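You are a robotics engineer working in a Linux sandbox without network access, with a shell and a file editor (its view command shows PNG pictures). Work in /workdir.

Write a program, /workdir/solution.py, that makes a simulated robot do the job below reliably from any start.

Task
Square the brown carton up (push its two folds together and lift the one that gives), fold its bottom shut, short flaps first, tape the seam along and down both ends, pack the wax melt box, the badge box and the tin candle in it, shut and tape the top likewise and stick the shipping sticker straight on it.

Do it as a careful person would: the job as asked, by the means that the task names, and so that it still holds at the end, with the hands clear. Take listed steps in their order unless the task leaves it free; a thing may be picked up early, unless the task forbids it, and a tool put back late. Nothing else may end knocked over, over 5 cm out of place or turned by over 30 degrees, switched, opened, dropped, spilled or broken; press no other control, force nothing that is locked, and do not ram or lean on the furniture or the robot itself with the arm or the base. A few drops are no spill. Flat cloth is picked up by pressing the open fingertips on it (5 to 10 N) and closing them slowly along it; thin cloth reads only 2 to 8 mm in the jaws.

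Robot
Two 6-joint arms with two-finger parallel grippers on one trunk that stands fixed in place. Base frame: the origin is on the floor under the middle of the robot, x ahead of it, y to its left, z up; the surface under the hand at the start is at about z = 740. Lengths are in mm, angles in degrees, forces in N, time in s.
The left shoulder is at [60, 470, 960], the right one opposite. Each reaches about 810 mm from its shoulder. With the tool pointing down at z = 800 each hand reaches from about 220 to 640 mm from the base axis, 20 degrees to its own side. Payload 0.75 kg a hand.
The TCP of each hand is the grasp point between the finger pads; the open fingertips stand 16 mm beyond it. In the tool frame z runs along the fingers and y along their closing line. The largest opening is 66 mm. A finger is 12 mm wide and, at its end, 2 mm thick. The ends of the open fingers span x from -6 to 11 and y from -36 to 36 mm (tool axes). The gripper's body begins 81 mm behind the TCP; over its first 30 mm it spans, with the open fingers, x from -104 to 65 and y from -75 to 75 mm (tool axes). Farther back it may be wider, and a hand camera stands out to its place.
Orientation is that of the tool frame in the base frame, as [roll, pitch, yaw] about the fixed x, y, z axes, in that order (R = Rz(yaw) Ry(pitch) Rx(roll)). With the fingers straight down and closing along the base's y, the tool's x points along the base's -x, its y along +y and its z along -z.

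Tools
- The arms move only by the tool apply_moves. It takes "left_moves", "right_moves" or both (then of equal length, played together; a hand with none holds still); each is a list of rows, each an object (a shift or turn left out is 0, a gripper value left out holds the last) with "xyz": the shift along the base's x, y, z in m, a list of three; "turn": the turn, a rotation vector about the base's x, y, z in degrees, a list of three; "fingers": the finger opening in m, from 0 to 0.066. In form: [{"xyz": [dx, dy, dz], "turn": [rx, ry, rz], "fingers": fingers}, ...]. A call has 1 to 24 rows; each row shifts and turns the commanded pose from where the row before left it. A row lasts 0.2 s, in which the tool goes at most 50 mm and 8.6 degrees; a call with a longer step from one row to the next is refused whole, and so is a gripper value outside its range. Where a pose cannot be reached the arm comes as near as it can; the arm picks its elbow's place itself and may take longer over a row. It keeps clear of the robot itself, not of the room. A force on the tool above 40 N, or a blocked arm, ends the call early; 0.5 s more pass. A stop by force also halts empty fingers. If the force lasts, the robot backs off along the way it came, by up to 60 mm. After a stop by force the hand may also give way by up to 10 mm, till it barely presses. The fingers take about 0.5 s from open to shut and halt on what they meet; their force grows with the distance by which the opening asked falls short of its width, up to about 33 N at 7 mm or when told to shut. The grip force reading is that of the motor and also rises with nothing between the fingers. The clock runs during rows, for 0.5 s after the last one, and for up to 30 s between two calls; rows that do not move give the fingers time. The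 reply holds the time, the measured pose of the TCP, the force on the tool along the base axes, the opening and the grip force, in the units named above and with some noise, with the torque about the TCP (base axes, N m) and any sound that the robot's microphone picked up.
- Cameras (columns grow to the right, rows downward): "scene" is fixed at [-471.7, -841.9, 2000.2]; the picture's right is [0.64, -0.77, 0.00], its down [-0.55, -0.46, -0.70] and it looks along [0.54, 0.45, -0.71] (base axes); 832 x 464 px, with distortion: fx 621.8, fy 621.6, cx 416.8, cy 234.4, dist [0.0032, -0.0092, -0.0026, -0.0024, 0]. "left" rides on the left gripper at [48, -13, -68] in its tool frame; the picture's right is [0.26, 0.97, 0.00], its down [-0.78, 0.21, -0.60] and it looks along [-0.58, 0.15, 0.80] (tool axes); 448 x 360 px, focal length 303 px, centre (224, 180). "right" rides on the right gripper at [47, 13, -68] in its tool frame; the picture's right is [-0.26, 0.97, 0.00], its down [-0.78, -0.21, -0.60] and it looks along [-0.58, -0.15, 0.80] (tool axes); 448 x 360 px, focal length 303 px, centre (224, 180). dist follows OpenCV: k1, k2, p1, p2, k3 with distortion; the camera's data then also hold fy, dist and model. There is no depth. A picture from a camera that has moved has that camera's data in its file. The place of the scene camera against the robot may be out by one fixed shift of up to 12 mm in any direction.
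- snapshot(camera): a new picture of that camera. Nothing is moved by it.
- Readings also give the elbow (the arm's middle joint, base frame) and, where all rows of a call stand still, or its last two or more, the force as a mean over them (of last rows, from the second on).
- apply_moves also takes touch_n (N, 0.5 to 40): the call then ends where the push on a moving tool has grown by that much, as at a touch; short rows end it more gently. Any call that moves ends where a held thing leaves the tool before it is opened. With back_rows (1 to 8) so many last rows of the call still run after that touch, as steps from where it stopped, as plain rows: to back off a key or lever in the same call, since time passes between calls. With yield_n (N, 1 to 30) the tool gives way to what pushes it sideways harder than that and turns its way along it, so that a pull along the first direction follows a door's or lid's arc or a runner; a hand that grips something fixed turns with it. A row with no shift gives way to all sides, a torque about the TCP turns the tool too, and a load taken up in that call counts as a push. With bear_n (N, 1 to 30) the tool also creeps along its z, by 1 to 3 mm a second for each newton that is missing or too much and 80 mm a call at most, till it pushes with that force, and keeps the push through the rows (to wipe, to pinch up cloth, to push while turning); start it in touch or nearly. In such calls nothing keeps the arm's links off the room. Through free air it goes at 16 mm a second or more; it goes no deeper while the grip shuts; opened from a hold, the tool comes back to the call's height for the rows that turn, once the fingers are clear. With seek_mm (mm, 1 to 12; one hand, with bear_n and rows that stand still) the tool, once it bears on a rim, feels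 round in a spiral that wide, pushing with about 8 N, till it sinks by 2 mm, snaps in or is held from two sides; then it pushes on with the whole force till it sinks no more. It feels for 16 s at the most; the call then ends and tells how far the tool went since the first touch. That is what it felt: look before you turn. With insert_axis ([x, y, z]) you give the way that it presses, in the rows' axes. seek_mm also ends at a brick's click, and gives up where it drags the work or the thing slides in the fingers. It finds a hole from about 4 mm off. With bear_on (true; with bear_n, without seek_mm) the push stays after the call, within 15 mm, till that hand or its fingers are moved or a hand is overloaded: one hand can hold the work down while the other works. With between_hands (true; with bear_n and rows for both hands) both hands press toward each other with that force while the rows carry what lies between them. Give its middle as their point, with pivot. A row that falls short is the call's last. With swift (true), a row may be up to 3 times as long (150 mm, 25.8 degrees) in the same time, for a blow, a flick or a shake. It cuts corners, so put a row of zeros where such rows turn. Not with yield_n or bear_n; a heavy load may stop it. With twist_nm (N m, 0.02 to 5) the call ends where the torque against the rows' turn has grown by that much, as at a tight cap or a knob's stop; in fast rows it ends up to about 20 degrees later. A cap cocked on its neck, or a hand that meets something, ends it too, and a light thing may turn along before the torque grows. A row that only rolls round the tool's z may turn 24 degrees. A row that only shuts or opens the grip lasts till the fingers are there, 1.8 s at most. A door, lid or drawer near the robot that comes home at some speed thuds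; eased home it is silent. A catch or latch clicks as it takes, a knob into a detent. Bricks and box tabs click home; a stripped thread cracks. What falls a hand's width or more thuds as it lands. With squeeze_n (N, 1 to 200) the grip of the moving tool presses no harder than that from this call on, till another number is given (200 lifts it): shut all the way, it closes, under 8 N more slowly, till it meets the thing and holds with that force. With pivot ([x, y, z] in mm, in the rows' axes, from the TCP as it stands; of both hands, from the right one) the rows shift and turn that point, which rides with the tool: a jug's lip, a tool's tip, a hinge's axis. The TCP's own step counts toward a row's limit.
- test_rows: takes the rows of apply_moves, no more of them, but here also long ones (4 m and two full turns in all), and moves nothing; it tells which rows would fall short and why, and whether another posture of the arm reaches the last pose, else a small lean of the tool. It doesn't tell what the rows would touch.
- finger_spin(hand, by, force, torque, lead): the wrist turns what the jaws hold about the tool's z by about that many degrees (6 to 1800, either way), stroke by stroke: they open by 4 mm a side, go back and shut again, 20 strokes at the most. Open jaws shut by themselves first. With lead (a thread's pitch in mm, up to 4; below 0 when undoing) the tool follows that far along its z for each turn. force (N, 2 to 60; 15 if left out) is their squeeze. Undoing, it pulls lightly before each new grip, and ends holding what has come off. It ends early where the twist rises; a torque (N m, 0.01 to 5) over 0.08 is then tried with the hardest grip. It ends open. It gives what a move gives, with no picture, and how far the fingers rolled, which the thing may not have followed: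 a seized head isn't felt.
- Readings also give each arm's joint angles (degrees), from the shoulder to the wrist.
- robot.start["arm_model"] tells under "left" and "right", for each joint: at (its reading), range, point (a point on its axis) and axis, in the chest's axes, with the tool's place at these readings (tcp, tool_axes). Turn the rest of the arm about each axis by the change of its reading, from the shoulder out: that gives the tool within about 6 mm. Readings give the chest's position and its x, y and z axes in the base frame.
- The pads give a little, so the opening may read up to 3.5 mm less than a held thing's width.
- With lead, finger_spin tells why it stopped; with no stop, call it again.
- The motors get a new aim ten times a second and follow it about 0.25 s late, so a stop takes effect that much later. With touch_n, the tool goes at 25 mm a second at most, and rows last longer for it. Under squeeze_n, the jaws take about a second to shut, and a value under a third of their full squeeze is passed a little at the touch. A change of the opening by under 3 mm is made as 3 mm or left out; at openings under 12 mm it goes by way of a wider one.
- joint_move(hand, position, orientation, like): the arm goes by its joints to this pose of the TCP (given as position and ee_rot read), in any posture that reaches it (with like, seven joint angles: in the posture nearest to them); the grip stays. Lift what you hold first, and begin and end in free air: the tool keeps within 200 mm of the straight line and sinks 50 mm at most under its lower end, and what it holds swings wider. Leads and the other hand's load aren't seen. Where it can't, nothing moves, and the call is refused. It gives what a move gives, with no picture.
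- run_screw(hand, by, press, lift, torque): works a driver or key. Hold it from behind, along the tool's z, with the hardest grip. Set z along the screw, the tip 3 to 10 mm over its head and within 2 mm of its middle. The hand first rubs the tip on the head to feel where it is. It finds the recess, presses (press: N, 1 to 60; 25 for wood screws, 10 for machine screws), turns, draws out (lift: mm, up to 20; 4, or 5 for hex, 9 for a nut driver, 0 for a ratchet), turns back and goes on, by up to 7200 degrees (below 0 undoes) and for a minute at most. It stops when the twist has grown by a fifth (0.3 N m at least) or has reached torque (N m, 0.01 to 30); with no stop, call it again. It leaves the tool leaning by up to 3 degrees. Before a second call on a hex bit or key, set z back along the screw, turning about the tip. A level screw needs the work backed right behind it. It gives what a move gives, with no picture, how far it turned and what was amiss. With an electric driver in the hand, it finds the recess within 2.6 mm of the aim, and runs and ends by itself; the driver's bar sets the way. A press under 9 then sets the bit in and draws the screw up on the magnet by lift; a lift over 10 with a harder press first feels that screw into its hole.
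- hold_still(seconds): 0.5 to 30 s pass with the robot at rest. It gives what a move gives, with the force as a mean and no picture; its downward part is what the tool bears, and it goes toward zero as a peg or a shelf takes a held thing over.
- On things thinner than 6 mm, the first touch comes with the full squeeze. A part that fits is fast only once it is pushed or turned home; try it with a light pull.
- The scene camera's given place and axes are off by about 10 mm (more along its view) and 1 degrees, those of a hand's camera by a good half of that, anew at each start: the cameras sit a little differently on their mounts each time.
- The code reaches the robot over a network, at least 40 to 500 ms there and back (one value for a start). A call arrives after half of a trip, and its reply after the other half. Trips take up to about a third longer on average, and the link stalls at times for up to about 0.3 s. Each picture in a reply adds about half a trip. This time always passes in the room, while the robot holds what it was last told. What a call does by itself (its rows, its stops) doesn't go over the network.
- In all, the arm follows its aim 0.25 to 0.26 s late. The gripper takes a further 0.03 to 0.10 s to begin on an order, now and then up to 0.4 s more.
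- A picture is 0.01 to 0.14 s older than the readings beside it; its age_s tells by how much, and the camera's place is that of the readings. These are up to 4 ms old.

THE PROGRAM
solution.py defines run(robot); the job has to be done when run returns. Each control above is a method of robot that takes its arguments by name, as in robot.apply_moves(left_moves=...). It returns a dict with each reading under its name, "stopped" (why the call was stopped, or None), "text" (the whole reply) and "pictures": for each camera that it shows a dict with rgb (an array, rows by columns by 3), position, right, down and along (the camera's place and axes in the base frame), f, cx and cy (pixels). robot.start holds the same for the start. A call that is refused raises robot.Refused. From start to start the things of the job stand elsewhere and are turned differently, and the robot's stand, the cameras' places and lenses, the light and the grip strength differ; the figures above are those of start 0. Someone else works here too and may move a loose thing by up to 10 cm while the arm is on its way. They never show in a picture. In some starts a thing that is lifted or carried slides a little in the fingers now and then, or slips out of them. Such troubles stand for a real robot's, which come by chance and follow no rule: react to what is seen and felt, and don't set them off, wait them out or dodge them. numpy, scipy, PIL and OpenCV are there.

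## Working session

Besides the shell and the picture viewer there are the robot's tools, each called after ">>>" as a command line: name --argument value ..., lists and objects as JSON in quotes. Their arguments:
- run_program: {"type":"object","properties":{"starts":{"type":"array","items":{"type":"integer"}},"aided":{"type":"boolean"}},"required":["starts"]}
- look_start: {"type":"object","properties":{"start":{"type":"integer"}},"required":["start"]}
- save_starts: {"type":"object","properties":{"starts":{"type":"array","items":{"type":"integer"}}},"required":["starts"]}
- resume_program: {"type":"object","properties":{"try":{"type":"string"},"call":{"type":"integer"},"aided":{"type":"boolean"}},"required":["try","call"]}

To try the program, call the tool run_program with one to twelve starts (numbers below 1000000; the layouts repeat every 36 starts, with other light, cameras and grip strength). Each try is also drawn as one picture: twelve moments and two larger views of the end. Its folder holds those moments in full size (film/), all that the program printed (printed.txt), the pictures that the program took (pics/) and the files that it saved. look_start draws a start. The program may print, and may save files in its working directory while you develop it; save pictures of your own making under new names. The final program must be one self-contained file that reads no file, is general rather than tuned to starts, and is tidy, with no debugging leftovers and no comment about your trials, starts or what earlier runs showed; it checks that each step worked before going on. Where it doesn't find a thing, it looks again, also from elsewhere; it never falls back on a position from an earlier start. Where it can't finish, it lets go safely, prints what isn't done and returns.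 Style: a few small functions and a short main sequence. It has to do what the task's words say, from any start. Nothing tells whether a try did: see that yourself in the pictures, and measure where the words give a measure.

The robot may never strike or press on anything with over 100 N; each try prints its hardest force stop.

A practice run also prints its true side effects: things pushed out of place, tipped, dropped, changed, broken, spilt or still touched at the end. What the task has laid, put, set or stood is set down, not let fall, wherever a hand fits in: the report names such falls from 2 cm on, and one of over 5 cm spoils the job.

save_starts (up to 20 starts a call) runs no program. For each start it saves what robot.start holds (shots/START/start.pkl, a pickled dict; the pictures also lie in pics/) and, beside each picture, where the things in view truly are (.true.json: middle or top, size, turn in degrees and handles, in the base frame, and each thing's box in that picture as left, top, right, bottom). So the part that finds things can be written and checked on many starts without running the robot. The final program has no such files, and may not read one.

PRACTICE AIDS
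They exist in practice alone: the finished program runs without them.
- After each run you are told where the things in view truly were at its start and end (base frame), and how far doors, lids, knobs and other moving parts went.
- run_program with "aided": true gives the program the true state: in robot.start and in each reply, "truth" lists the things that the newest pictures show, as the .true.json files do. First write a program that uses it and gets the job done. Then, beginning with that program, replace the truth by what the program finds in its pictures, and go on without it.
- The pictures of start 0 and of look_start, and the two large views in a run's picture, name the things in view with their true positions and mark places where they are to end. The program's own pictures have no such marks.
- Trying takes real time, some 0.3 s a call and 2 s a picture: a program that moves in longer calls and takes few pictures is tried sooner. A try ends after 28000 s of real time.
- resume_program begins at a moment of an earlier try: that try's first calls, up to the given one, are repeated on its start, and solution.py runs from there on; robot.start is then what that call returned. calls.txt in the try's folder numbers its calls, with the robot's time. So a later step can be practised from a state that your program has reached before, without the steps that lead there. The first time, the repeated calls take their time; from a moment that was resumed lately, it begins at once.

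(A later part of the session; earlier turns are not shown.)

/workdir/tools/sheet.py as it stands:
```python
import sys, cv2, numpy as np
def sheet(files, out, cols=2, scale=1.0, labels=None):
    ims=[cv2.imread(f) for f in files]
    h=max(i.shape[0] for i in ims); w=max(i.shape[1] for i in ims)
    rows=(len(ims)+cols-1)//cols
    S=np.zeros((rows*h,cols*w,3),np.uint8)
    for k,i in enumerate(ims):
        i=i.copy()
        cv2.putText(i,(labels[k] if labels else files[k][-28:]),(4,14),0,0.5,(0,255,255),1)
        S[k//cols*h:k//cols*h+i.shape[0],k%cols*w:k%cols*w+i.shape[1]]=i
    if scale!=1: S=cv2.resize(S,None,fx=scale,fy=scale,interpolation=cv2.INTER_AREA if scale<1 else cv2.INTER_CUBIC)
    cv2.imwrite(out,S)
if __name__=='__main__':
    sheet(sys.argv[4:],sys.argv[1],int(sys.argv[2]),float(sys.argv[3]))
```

View /workdir/view/a.png

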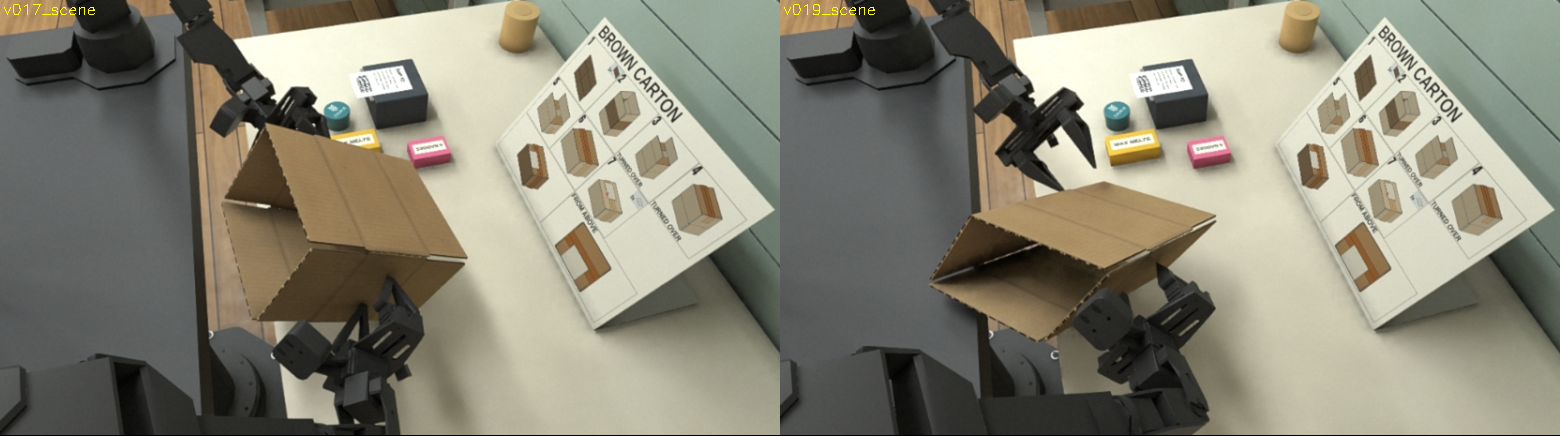

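```bash
cd /workdir && ls && ls tools runs | head -120 && wc -l tools/base.py tools/e22.py tools/e23.py
```

```text
pics
runs
shots
solution.py
start0
tools
view
runs:
002_start1
004_start0
005_start0
006_start1
008_start252
009_start252
010_start252
011_start252
012_start14
013_start33
013_start38
014_start33
015_start33
016_start33
017_start33
018_start33
019_start33
020_start33
021_start33
022_start33
023_start33
024_start33
025_start33
026_start33
027_start33
028_start33
029_start33
030_start33
031_start33
032_start33
033_start33
034_start33
035_start33

tools:
base.py
base_old.py
cal1.py
e1.py
e10.py
e11.py
e12.py
e13.py
e14.py
e15.py
e16.py
e17.py
e18.py
e19.py
e2.py
e20.py
e21.py
e22.py
e23.py
e3.py
e4.py
e5.py
e6.py
e7.py
e8.py
e9.py
fric.py
fric2.py
kfit.py
layouts.py
lg
o2.py
ortho.py
sheet.py
show.py
vis.py
  215 tools/base.py
   36 tools/e22.py
   19 tools/e23.py
  270 total
```

```bash
cd /workdir && cat tools/base.py
```

```text
import numpy as np, cv2, json, time, pickle
from scipy.spatial.transform import Rotation as Rot
np.set_printoptions(precision=1, suppress=True, linewidth=200)
UP=np.array([0,0,1.]); TABLE=740.
def A(*v): return np.array(v, float)
def unit(v): v=np.asarray(v,float); return v/np.linalg.norm(v)
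def sind(a): return np.sin(np.radians(a))
def cosd(a): return np.cos(np.radians(a))
def rot(axis,deg): return Rot.from_rotvec(unit(axis)*np.radians(deg)).as_matrix()
def rotvec(R): return Rot.from_matrix(R).as_rotvec(degrees=True)
def frame(z, x=None, y=None):
    z=unit(z)
    if y is not None:
        y=unit(np.asarray(y,float)-z*np.dot(y,z)); x=np.cross(y,z)
    else:
        x=unit(np.asarray(x,float)-z*np.dot(x,z)); y=np.cross(z,x)
    return np.c_[x,y,z]
DOWN=frame([0,0,-1],x=[-1,0,0])
SIDE={'left':1,'right':-1}
STIFF=A(72,380,300,30,115,30)
LIM=A([-175,175],[-104,70],[2,178],[-175,175],[-105,126],[-175,175])
def fk(h,q):
    """q: six angles as read (without the dummy third)."""
    s=SIDE[h]; Y=[0,1,0]; Z=[0,0,1]
    R=rot(Z,-s*q[0])@rot(Y,q[1]); p=A(60,470*s,960)+R@A(60,0,300); el=p
    R=R@rot(Y,q[2]); p=p+R@A(0,0,300); wr=p
    R=R@rot(Z,-s*q[3])@rot(Y,q[4])@rot(Z,-s*q[5])
    return p+R@A(0,0,200),R,el,wr
def ik(h,p,R):
    s=SIDE[h]; w=np.asarray(p)-200*R[:,2]-A(60,470*s,960)
    yaw=np.degrees(np.arctan2(w[1],w[0])); r=np.hypot(w[0],w[1]); d=np.linalg.norm(w); a=np.hypot(60,300)
    c=(d*d-a*a-300**2)/(2*a*300)
    if abs(c)>1: return []
    bend=np.degrees(np.arccos(c)); off=np.degrees(np.arctan2(60,300))
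    up=np.degrees(np.arctan2(r,w[2])-np.arctan2(300*sind(bend),a+300*cosd(bend)))
    q2,q3=up-off,bend+off
    M=(rot([0,0,1],yaw)@rot([0,1,0],q2+q3)).T@R
    e=Rot.from_matrix(M).as_euler('ZYZ',degrees=True)
    wrap=lambda a:(a+180)%360-180
    return [A(-s*yaw,q2,q3,-s*e[0],e[1],-s*e[2]),A(-s*yaw,q2,q3,wrap(-s*e[0]+180),-e[1],wrap(-s*e[2]+180))]
def jac(h,q):
    p,R=fk(h,q)[:2]; J=np.zeros((6,6))
    for i in range(6):
        d=np.zeros(6); d[i]=.01; p2,R2=fk(h,q+d)[:2]
        J[:3,i]=(p2-p)/1000/np.radians(.01); J[3:,i]=rotvec(R2@R.T)/.01
    return J
def margin(q): return min((q-LIM[:,0]).min(),(LIM[:,1]-q).min())
LOG=None
def log(*a):
    global LOG
    if LOG is None: LOG=open('log.txt','w')
    print(*a,file=LOG,flush=True)

def play_of(h,q):
    p,R,el,wr=fk(h,q); r=np.hypot(*((p+wr)/2-A(60,470*SIDE[h],0))[:2])/1000
    return A(0,2.4*r,.4,0,0,0),A(.12,.33+1.05*r,.3,.2,.25,.12)
def near_ik(h,p,R,q):
    S=ik(h,p,R)
    if not S: raise ValueError(f'out of reach {h} {p}')
    return min(S,key=lambda s:np.abs(s-q).sum())
def between(a,b,t): return a[0]+(b[0]-a[0])*t,Rot.from_rotvec(rotvec(b[1]@a[1].T)*t,degrees=True).as_matrix()@a[1]
def apart(a,b,step,turn): return int(max(1,np.ceil(max(np.linalg.norm(b[0]-a[0])/step,np.linalg.norm(rotvec(b[1]@a[1].T))/turn)-1e-6)))
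class Bot:
    """Poses are those of the point between the fingertips."""
    def __init__(s, robot):
        s.r=robot; s.last=robot.start; s.n=0; s.hist=[]; s.shots=[]; s.T={}; s.note(robot.start)
        s.aim={}; s.push={}; s.goal={}; s.qd={}; s.way={}; s.bias={}; s.anchor={}; s.run={}
        for h in SIDE: s.bias[h]=np.zeros(6); s.sync(h)
    def sync(s,h):
        s.push[h]=np.zeros(3); q=s.q(h); s.qd[h]=q; s.anchor[h]=q.copy(); s.way[h]=np.zeros(6); s.run[h]=np.zeros(6); s.goal[h]=s.pose(h)
        s.aim[h]=fk(h,q-play_of(h,q)[0]-s.bias[h])[:2]
    def note(s,r):
        for t in r.get('truth') or []: s.T[t['name'].replace('brown carton ','')]=t
    def tcp(s,h): return np.array(s.last[h+'_position'],float), Rot.from_euler('xyz',s.last[h+'_ee_rot'],degrees=True).as_matrix()
    def pose(s,h): p,R=s.tcp(h); return p+16*R[:,2],R
    def at(s,h): return s.pose(h)[0]
    def q(s,h): return near_ik(h,*s.tcp(h),np.delete(s.last[h+'_joint angles'],2))
    def force(s,h): return np.array(s.last[h+'_contact_force'])
    def snap(s,cam,tag=''):
        r=s.r.snapshot(camera=cam); s.n+=1; s.note(r)
        pic=r['pictures'][cam]
        s.shots.append(dict(n=s.n,cam=cam,tag=tag,pic={k:v for k,v in pic.items() if k!='rgb'},last={k:v for k,v in s.last.items() if k not in('pictures','truth','text')},truth=r.get('truth')))
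        cv2.imwrite(f'v{s.n:03d}_{cam}.png',pic['rgb'][...,::-1])
        pickle.dump(s.shots,open('shots.pkl','wb'))
        tr={t['name'].replace('brown carton ',''):t for t in r.get('truth') or []}
        sh=lambda n:''.join(w[0] for w in n.split())
        c=tr.get('brown carton')
        log(f'  [{s.n}] snap',cam,tag,' '.join(sorted(f"{sh(n)}={t['now']:.0f}" for n,t in tr.items() if 'now' in t)), (c['centre'],c['yaw'],c['tilt']) if c else '')
        return pic
    def command(s,h,pose,F):
        q=near_ik(h,pose[0]-16*pose[1][:,2],pose[1],s.qd[h]); d=q-s.anchor[h]; m=np.abs(d)>.1
        s.run[h]=np.where(m,np.where(np.sign(d)==s.way[h],s.run[h],0)+np.abs(d),s.run[h])
        s.way[h]=np.where(m,np.sign(d),s.way[h]); s.anchor[h]=np.where(m,q,s.anchor[h]); s.qd[h]=q
        sag,hw=play_of(h,q)
        give=np.degrees(jac(h,q).T@np.r_[F,np.cross(.016*pose[1][:,2],F)]/STIFF) if F.any() else 0
        return fk(h,q-sag-s.bias[h]+hw*s.way[h]+give)[:2]
    def play(s,paths,step=40,turn=7,tag='',free=False,quiet=False,**kw):
        rows={h:[] for h in paths}
        for i in range(len(next(iter(paths.values())))):
            to={h:(np.asarray(paths[h][i][0],float),paths[h][i][1]) for h in paths}
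            F={h:np.asarray(paths[h][i][3],float) if len(paths[h][i])>3 else np.zeros(3) for h in paths}
            n=max(max(apart(s.goal[h],to[h],step,turn),int(np.linalg.norm(F[h]-s.push[h])/3)) for h in paths)
            for k in range(1,n+1):
                aim={h:s.command(h,between(s.goal[h],to[h],k/n),s.push[h]+(F[h]-s.push[h])*k/n) for h in paths}
                m=max(apart(s.aim[h],aim[h],49,8.4) for h in paths)
                for h in paths:
                    row={'xyz':list((aim[h][0]-s.aim[h][0])/m/1000),'turn':list(rotvec(aim[h][1]@s.aim[h][1].T)/m)}
                    if len(paths[h][i])>2 and paths[h][i][2] is not None: row['fingers']=paths[h][i][2]/1000
                    rows[h]+=[row]*m; s.aim[h]=aim[h]
            s.goal.update(to); s.push.update(F)
        for i in range(0,len(next(iter(rows.values()))),24):
            s.last=s.r.apply_moves(**{h+'_moves':rows[h][i:i+24] for h in rows},**kw); s.n+=1
            st=s.last['stopped'] or ('short' if 'out of reach' in s.last['text'] else None)
            if st: break
        for h in paths: s.hist.append((h,s.aim[h],s.tcp(h),s.q(h),s.force(h),np.array(s.last[h+'_ft_torque']),st,tag))
        extra=[l for l in s.last['text'].split('\n') if not l.startswith(('left_','right_','chest','time','stops so')) and 'joints allow' not in l]
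        for h in paths:
            p,R=s.pose(h)
            if not quiet or st: log(f'[{s.n}]',tag,h[0],p,'e',p-s.goal[h][0],'F',np.round(s.force(h)).astype(int),'op',s.last[h+'_opening'],'q',np.round(s.q(h)).astype(int))
            if st: s.sync(h)
            elif free: s.bias[h]+=.7*(s.q(h)-s.qd[h])*(s.run[h]>.8)
        if extra: log('    ',' | '.join(extra)[:300])
        return st
    def go(s,h,p=None,R=None,f=None,F=(0,0,0),**kw):
        return s.play({h:[(s.goal[h][0] if p is None else p,s.goal[h][1] if R is None else R,f,F)]},**kw)
    def by(s,h,d,**kw): return s.go(h,s.goal[h][0]+d,**kw)
    def grip(s,h,f,n=4,**kw): return s.play({h:[(*s.goal[h],f)]*n},tag='grip',**kw)
    def trim(s,h,tol=1.2,axis=None,n=3):
        for i in range(n):
            e=s.at(h)-s.goal[h][0]
            if (np.linalg.norm(e) if axis is None else abs(e@axis))<tol: break
            d=s.qd[h]-s.q(h); m=np.abs(d)>.12
            s.bias[h]-=np.where(m&(np.sign(d)==s.way[h]),d*.8,0); s.way[h]=np.where(m,np.sign(d),s.way[h])
            s.go(h,tag='trim',quiet=True)
        log('   trim',h[0],i,s.at(h)-s.goal[h][0])
    def feel(s,h,d,reach,lag=3.5,step=2):
        d=unit(d)
        for i in range(int(reach/step)):
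            if s.by(h,step*d,quiet=True): break
            if (s.goal[h][0]-s.at(h))@d>lag: break
        log(f'[{s.n}] feel',h[0],s.at(h),'e',s.at(h)-s.goal[h][0],'F',s.force(h))
        return s.at(h)
    def touch(s,hs,d,reach,step=1):
        """small steps along d until each hand stalls under a growing force; where they stand then"""
        d=unit(d); seen={h:[(s.at(h)@d,-s.force(h)@d)] for h in hs}; out={}
        for i in range(int(reach/step)):
            go=[h for h in hs if h not in out]
            if not go: break
            st=s.play({h:[(s.goal[h][0]+d*step,s.goal[h][1])] for h in go},quiet=True)
            for h in go:
                seen[h].append((s.at(h)@d,-s.force(h)@d)); x,f=np.array(seen[h]).T
                rise=f[-1]-np.median(f[:-2]) if i>1 else 0
                if st or rise>14 or rise>5.5 and x[-1]-x[-3]<.6*step:
                    out[h]=s.at(h); log(f'[{s.n}] touch',h[0],s.at(h),np.diff(x)[-6:],f[-6:])
        return out
    def jump(s,h,p,R,like=None):
        q=near_ik(h,p-16*R[:,2],R,s.qd[h] if like is None else like); a=fk(h,q-play_of(h,q)[0])[:2]
        s.last=s.r.joint_move(hand=h,position=list(a[0]),orientation=list(Rot.from_matrix(a[1]).as_euler('xyz',degrees=True)),like=list(np.insert(q,2,0))); s.n+=1
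        s.bias[h]=np.zeros(6); s.sync(h); s.aim[h]=a
        log(f'[{s.n}] jump',h,s.at(h),'e',s.at(h)-p,'q',np.round(s.q(h)).astype(int),s.last['stopped'] or '')
def best(h,p,Rs):
    sc=[max([margin(q) for q in ik(h,p-16*R[:,2],R)[:1]] or [-99]) for R in Rs]; log('margins',np.round(sc)); return Rs[int(np.argmax(sc))]
def view_pose(h,at,look,d,roll):
    s=SIDE[h]; look=unit(look); C=frame(look,x=roll)
    M=np.c_[unit([0.26*s,0.97,0]),unit([-.78,.21*s,-.6]),unit([-.58,.15*s,.8])]
    R=Rot.from_matrix(C@M.T).as_matrix(); p=at+d*.12*C[:,1]-d*look-R@A(48,-13*s,-68)
    return p+16*R[:,2],R
def look(b,h,at,lk,d,tag=''):
    c=[]
    for r in range(0,360,15):
        p,R=view_pose(h,at,lk,d,A(cosd(r),sind(r),.3*cosd(r+40)))
        S=ik(h,p-16*R[:,2],R)
        if S and p[2]>815 and (p-216*R[:,2])[2]>900 and (p-216*R[:,2])[0]>190: c.append((min(margin(S[0]),30)-abs(S[0][3])*.1-abs(S[0][5])*.03,r,p,R,S[0]))
    if not c: log('no view'); return
    _,r,p,R,q=max(c,key=lambda x:x[0]); b.jump(h,p,R,like=q); return b.snap(h,tag)
def gunR(d,al):
    X=-d*cosd(al)-UP*sind(al); Y=-d*sind(al)+UP*cosd(al); return np.c_[X,Y,np.cross(X,Y)]
def gun_grasp(lean=0,sx=1,gx=-185):
    return A(gx,33.5,-15),frame(A(sind(lean),0,-cosd(lean)),x=A(sx,0,0))
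def held(G,p,R): return p+R@G[0],R@G[1]
def truth_box(b,snap='scene',tag=''):
    """body frame of the carton: origin in the middle of the front wall's inner face; axes u,v,n"""
    b.T={}; T=b.T
    for cam in [snap]+[c for c in ('scene','right','left') if c!=snap]:
        b.snap(cam,tag)
        if any(n in T for n in ('left wall','right wall','back wall')) and sum('flap' in n for n in T)>=3: break
    else:
        log('   box not seen'); return getattr(b,'B',None)
    th=[T[n]['now'] if n!='back wall' else 180-T[n]['now'] for n in ('left wall','right wall','back wall') if n in T][0]
    e=A(cosd(th),0,sind(th)); H=[A(-105,0,0),A(105,0,0),A(105,0,0)+150*e,A(-105,0,0)+150*e]; M=[];W=[]; fl={}
    for k,n in enumerate(['front','right','back','left']):
        d=unit(H[(k+1)%4]-H[k]); c=(H[k]+H[(k+1)%4])/2+1.75*np.cross([0,1,0],d); key='brown carton' if k==0 else n+' wall'
        if key in T: M.append(c); W.append(T[key]['centre'])
        for end,sg in (('top',1),('bottom',-1)):
            t=T.get(f'{n} {end} flap')
            if t: M.append(c+sg*A(0,(51,47)[k%2],0)); W.append(t['pivot']); fl[n+' '+end]=t['now']
    M=np.array(M);W=np.array(W); R=Rot.align_vectors(W-W.mean(0),M-M.mean(0))[0].as_matrix(); o=W.mean(0)-R@M.mean(0)
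    c=o+R@(75*e)
    log('   box o',o,'c',c,'u az %.1f'%np.degrees(np.arctan2(R[1,0],R[0,0])),'uz %.2f vz %.2f'%(R[2,0],R[2,1]),'th',th)
    b.B=dict(o=o,R=R,th=th,c=c,flaps=fl); return b.B
def az(a): return A(cosd(a),sind(a),0)

def trace(h,poses,q=None):
    """smallest joint margin along the poses, and the joint path, for the better wrist branch"""
    out=[]
    for q0 in (ik(h,poses[0][0]-16*poses[0][1][:,2],poses[0][1]) if q is None else [q]):
        Q=[q0]
        for a,c in zip(poses,poses[1:]):
            n=apart(a,c,30,10)
            for k in range(1,n+1):
                p,R=between(a,c,k/n); S=ik(h,p-16*R[:,2],R)
                if not S: Q.append(LIM[:,1]+99); break
                S=[Q[-1]+(x-Q[-1]+180)%360-180 for x in S]; Q.append(min(S,key=lambda x:np.abs(x-Q[-1]).sum()))
        out.append((min(margin(x) for x in Q),np.array(Q)))
    return max(out,key=lambda x:x[0]) if out else (-999,None)
```

```bash
cd /workdir && cat tools/e22.py; echo ------------; cat tools/e23.py
```

```text
def run(robot):
    b=Bot(robot)
    b.go('right',A(380,-420,900),DOWN,66,free=True)
    def where():
        B=truth_box(b); u,v=B['R'][:,0],B['R'][:,1]; o=B['o']*A(1,1,0)+TABLE*UP
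        return u,v,lambda a,c,z:o+a*u+c*v+z*UP
    u,v,P=where(); L=28
    RL=frame(sind(L)*u-cosd(L)*UP,x=-v); RR=frame(-sind(L)*u-cosd(L)*UP,x=-v)
    b.play({'left':[(P(-118,0,70),RL,0)],'right':[(P(270,0,70),RR,0)]},free=True,quiet=True)
    b.play({'left':[(P(-118,0,10),RL,0)],'right':[(P(270,0,10),RR,0)]},free=True,quiet=True)
    Z={h:p[2]-TABLE+.5 for h,p in b.touch(SIDE,-UP,25).items()}
    RS={'left':RL,'right':RR}; U={'left':-106,'right':256}; want={'left':Z['left']+3.3-4*sind(L),'right':Z['right']+7.9-4*sind(L)}; z=dict(want)
    for i in range(4):
        b.play({h:[(P(U[h]-SIDE[h]*16,0,want[h]+8),RS[h]),(P(U[h]-SIDE[h]*8,0,z[h]),RS[h]),(P(U[h],0,z[h]),RS[h],0,3*SIDE[h]*u)] for h in SIDE},step=4,tag='seat')
        e={h:b.at(h)[2]-TABLE-want[h] for h in SIDE}; log('   e',e)
        if max(map(abs,e.values()))<.6: break
        for h in SIDE: z[h]-=e[h]
    p0={h:b.at(h) for h in SIDE}
    for F in (7,11,15,19):
        b.play({h:[(p0[h],RS[h],0,SIDE[h]*F*u)] for h in SIDE},step=6,tag=f'push{F}')
        if max(np.linalg.norm(b.at(h)-p0[h]) for h in SIDE)>12: truth_box(b); return
    truth_box(b)
    pl,pr=b.at('left'),b.at('right'); dr=0
    for t in [6,10,16,24,32,40,50,60,68,76,84,92,100,108,116,124,112,100,92]:
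        r=cosd(t)*u+sind(t)*UP; tg=-sind(t)*u+cosd(t)*UP
        S=np.interp(t,[8,35,60,95,125],[20,12,9,8,3]); M=2.5*min(1,(t-2)/35)
        F=M*tg-S*r
        mv={'right':[(pr+(150+dr)*r-150*(cosd(2)*u+sind(2)*UP),RR,0,F)]}
        if t<=76: mv['left']=[(pl,RL,0,-(F@u)*u)]
        elif t==84: b.go('left',pl-30*u+5*UP); b.by('left',-60*u+140*UP)
        b.play(mv,step=6,tag=f'th{t}')
        dr+=.6*(b.at('right')-b.goal['right'][0])@r
        if t in(10,32,60,76,84,100,124,92): truth_box(b)
    b.by('right',20*u+30*UP); truth_box(b)
    robot.hold_still(seconds=20); truth_box(b)
    pickle.dump(b.hist,open('hist.pkl','wb'))
------------
def run(robot):
    b=Bot(robot)
    B=truth_box(b); u,v=B['R'][:,0],B['R'][:,1]; c0=B['c'].copy(); c0[2]=830; a0=np.degrees(np.arctan2(u[1],u[0]))
    def hands(c,a,phi,al=25,back=0,F=0,f=60):
        u=az(a); M=rot(u,-phi)@np.c_[u,np.cross(UP,u),UP]
        return {h:(c-s*(108.5+back)*u,frame(s*u*cosd(al)+M[:,1]*sind(al),x=M[:,1]),f,s*F*u) for h,s in SIDE.items()}
    c1=A(350,-110,866); a1=-62
    path=[hands(c0+(c1-c0)*t+A(0,0,55*np.sin(np.pi*min(t*1.5,.5+.5*max(0,t-.6)/.4*.85))),a0+(a1-a0)*t,90*np.clip((t-.15)/.7,0,1),F=11) for t in np.linspace(0,1,15)]
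    for h in SIDE:
        m,Q=trace(h,[p[h][:2] for p in path]); log(h,m,Q[0])
        p,R=hands(c0,a0,0,back=30)[h][:2]; b.by(h,A(0,0,60),f=60); b.jump(h,p+110*UP,R,like=Q[0])
    one=lambda H:{h:[H[h]] for h in H}
    b.play(one(hands(c0,a0,0,back=20)),free=True); truth_box(b)
    b.play(one(hands(c0,a0,0,back=0)),step=8,tag='in'); truth_box(b)
    b.play(one(hands(c0,a0,0,F=11)),step=8,tag='squeeze'); truth_box(b)
    for i in range(1,15,2):
        b.play({h:[p[h] for p in path[i:i+2]] for h in SIDE},step=15,turn=6,tag='carry'); truth_box(b)
    b.play(one(hands(c1,a1,90,F=11)),step=4,tag='down'); truth_box(b)
    b.play(one(hands(c1,a1,90,back=30)),step=8,tag='out'); truth_box(b)
```

View /workdir/start0/pics/000_scene.png

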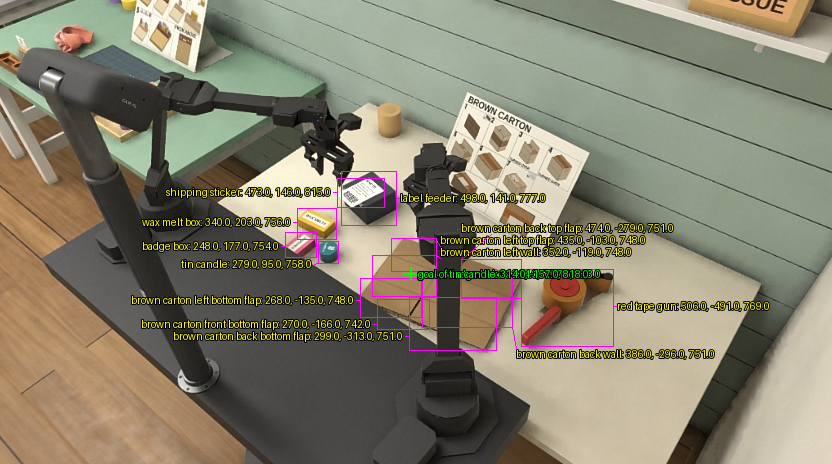

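```bash
cd /workdir && ls runs/035_start33 runs/033_start33 shots/33 shots/33/pics; cat shots/33/pics/*scene.true.json | head -c 6000; cat tools/show.py; cat tools/lg
```

```text
runs/033_start33:
calls.txt
film
film.png
hist.pkl
log.txt
pics
printed.txt
shots.pkl
solution.py
v002_scene.png
v028_scene.png
v031_scene.png
v035_scene.png
v039_scene.png
v042_scene.png
v046_scene.png
v048_scene.png
v050_scene.png
v054_scene.png
v057_scene.png
v059_scene.png
v061_scene.png
v062_scene.png

runs/035_start33:
calls.txt
film
film.png
log.txt
pics
printed.txt
shots.pkl
solution.py
v001_scene.png
v007_scene.png
v009_scene.png
v011_scene.png
v013_scene.png
v015_scene.png
v017_scene.png
v019_scene.png
v021_scene.png
v023_scene.png
v025_scene.png
v027_scene.png
v029_scene.png

shots/33:
pics
start.pkl

shots/33/pics:
000_left.json
000_left.png
000_left.true.json
000_right.json
000_right.png
000_right.true.json
000_scene.json
000_scene.png
000_scene.true.json
{"time_s": 0.0, "things": [{"name": "brown carton", "centre": [469.0, -5.0, 742.0], "size": [210.0, 101.0, 4.0], "yaw": -90.0, "tilt": 0, "foot_top_z": [740.0, 743.0]}, {"name": "wax melt box", "centre": [469.0, 180.0, 756.0], "size": [100.0, 52.0, 32.0], "yaw": 0.0, "tilt": 0, "foot_top_z": [740.0, 772.0], "box": [346, 137, 405, 178]}, {"name": "brown carton inside", "top": [424.0, -5.0, 818.0], "size": [198.0, 138.0], "yaw": -90.0}, {"name": "badge box", "centre": [612.0, 133.0, 754.0], "size": [75.0, 50.0, 28.0], "yaw": 179.0, "tilt": 0, "foot_top_z": [740.0, 768.0], "box": [434, 144, 481, 180]}, {"name": "tin candle", "centre": [457.0, 272.0, 758.0], "size": [54.0, 54.0, 36.0], "yaw": 40.0, "tilt": 0, "foot_top_z": [740.0, 776.0], "box": [345, 108, 373, 140]}, {"name": "shipping sticker", "centre": [554.0, 290.0, 815.0], "size":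 [76.0, 114.0, 0.0], "yaw": -90.0, "tilt": 0, "foot_top_z": [814.0, 816.0], "box": [372, 70, 440, 105]}, {"name": "brown carton front bottom flap", "centre": [380.0, -5.0, 742.0], "handles": [[350.0, 29.0, 742.0]], "moves": "turns", "axis": [0.0, 1.0, 0.0], "pivot": [418.0, -5.0, 742.0], "now": 0.0, "shut_open": [90.0, 0.0], "box": [316, 208, 375, 276]}, {"name": "brown carton back bottom flap", "centre": [380.0, -155.0, 751.0], "handles": [[350.0, -189.0, 751.0]], "moves": "turns", "axis": [0.0, -1.0, 0.0], "pivot": [418.0, -155.0, 751.0], "now": 0.0, "shut_open": [90.0, 0.0], "box": [329, 266, 408, 399]}, {"name": "brown carton left bottom flap", "centre": [384.0, 25.0, 748.0], "handles": [[354.0, 1.0, 749.0]], "moves": "turns", "axis": [0.0, -1.0, 0.03], "pivot": [422.0, 25.0, 748.0], "now": 0.0, "shut_open": [90.0, 0.0], "box": [318, 198, 378, 274]}, {"name": "label feeder", "centre": [580.0, 290.0, 777.0], "size": [120.0, 118.0, 75.0], "yaw": -90.0, "tilt": 0, "foot_top_z": [740.0, 815.0], "box": [383, 62, 457, 139]}, {"name": "brown carton right bottom flap", "centre": [384.0, -185.0, 744.0], "handles": [[354.0, -161.0, 744.0]], "moves": "turns", "axis": [0.0, 1.0, -0.03], "pivot": [422.0, -185.0, 744.0], "now": -0.0, "shut_open": [90.0, 0.0], "box": [357, 386, 407, 399]}, {"name": "brown carton left wall", "centre": [469.0, 25.0, 748.0], "moves": "turns", "axis": [-1.0, 0.0, 0.0], "pivot": [469.0, -50.0, 749.0], "now": 2.0, "shut_open": [90.0, 0.0], "box": [360, 187, 435, 264]}, {"name": "brown carton back wall", "centre": [469.0, -155.0, 751.0], "moves": "turns", "axis": [-1.0, 0.0, 0.0], "pivot": [469.0, -260.0, 749.0], "now": 178.0, "shut_open": [90.0, 0.0], "box": [375, 252, 478, 388]}, {"name": "brown carton right wall", "centre": [469.0, -185.0, 744.0], "moves":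 "turns", "axis": [-1.0, 0.0, 0.0], "pivot": [469.0, -110.0, 743.0], "now": 2.0, "shut_open": [90.0, 0.0], "box": [411, 371, 475, 389]}, {"name": "brown carton left top flap", "centre": [554.0, 25.0, 748.0], "handles": [[584.0, 25.0, 748.0]], "moves": "turns", "axis": [0.0, 1.0, -0.03], "pivot": [516.0, 25.0, 748.0], "now": 0.0, "shut_open": [90.0, 0.0], "box": [412, 180, 478, 252]}, {"name": "brown carton front top flap", "centre": [558.0, -5.0, 742.0], "handles": [[588.0, -5.0, 742.0]], "moves": "turns", "axis": [0.0, -1.0, 0.0], "pivot": [520.0, -5.0, 742.0], "now": 0.0, "shut_open": [90.0, 0.0], "box": [436, 182, 480, 253]}]}import sys,glob,os
sys.path.insert(0,'/workdir/tools')
from sheet import sheet
import cv2,numpy as np
# usage: show.py [run|-] cols width n n n ...   (n: picture numbers; 'all', 'scene', 'left', 'right')
run=sorted(glob.glob('/workdir/runs/*'))[-1] if sys.argv[1]=='-' else glob.glob(f'/workdir/runs/{sys.argv[1]}*')[0]
cols=int(sys.argv[2]); W=int(sys.argv[3]); fs=sorted(glob.glob(run+'/v*_*.png')); sel=[]
for a in sys.argv[4:]:
    if a=='all': sel+=[f for f in fs if '/000_' not in f]
    elif a=='film': sel+=sorted(glob.glob(run+'/film/*.png'))
    elif a in('scene','left','right'): sel+=[f for f in fs if a in os.path.basename(f) and '/000_' not in f]
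    elif '-' in a:
        lo,hi=a.rstrip('slr').split('-'); c=a[-1] if a[-1] in 'slr' else ''
        sel+=[f for f in fs if int(lo)<=int(os.path.basename(f).split('_')[0][1:])<=int(hi) and os.path.basename(f).split('_')[1].startswith(c)]
    else: sel+=[f for f in fs if int(os.path.basename(f).split('_')[0][1:])==int(a)]
ims=[]
for f in sel:
    i=cv2.imread(f); h=int(W*(0.56 if all('scene' in g or 'film' in g for g in sel) else 0.8)); k=min(W/i.shape[1],h/i.shape[0])
    i=cv2.resize(i,None,fx=k,fy=k,interpolation=cv2.INTER_AREA if k<1 else cv2.INTER_CUBIC)
    o=np.zeros((h,W,3),np.uint8); o[:min(h,i.shape[0]),:min(W,i.shape[1])]=i[:h,:W]
    cv2.putText(o,os.path.basename(f)[:-4],(3,14),0,0.5,(0,255,255),1); ims.append(o)
while len(ims)%cols: ims.append(ims[0]*0)
cv2.imwrite('/workdir/view/a.png',np.vstack([np.hstack(ims[i:i+cols]) for i in range(0,len(ims),cols)]))
#!/bin/bash
cat $(ls -d /workdir/runs/${1}* | tail -1)/log.txt | tr -s ' ' | sed 's/\[ /[/g; s/the commanded pose now.*got//; s/the force on the tool changed by as much as was asked/TOUCH/'
```

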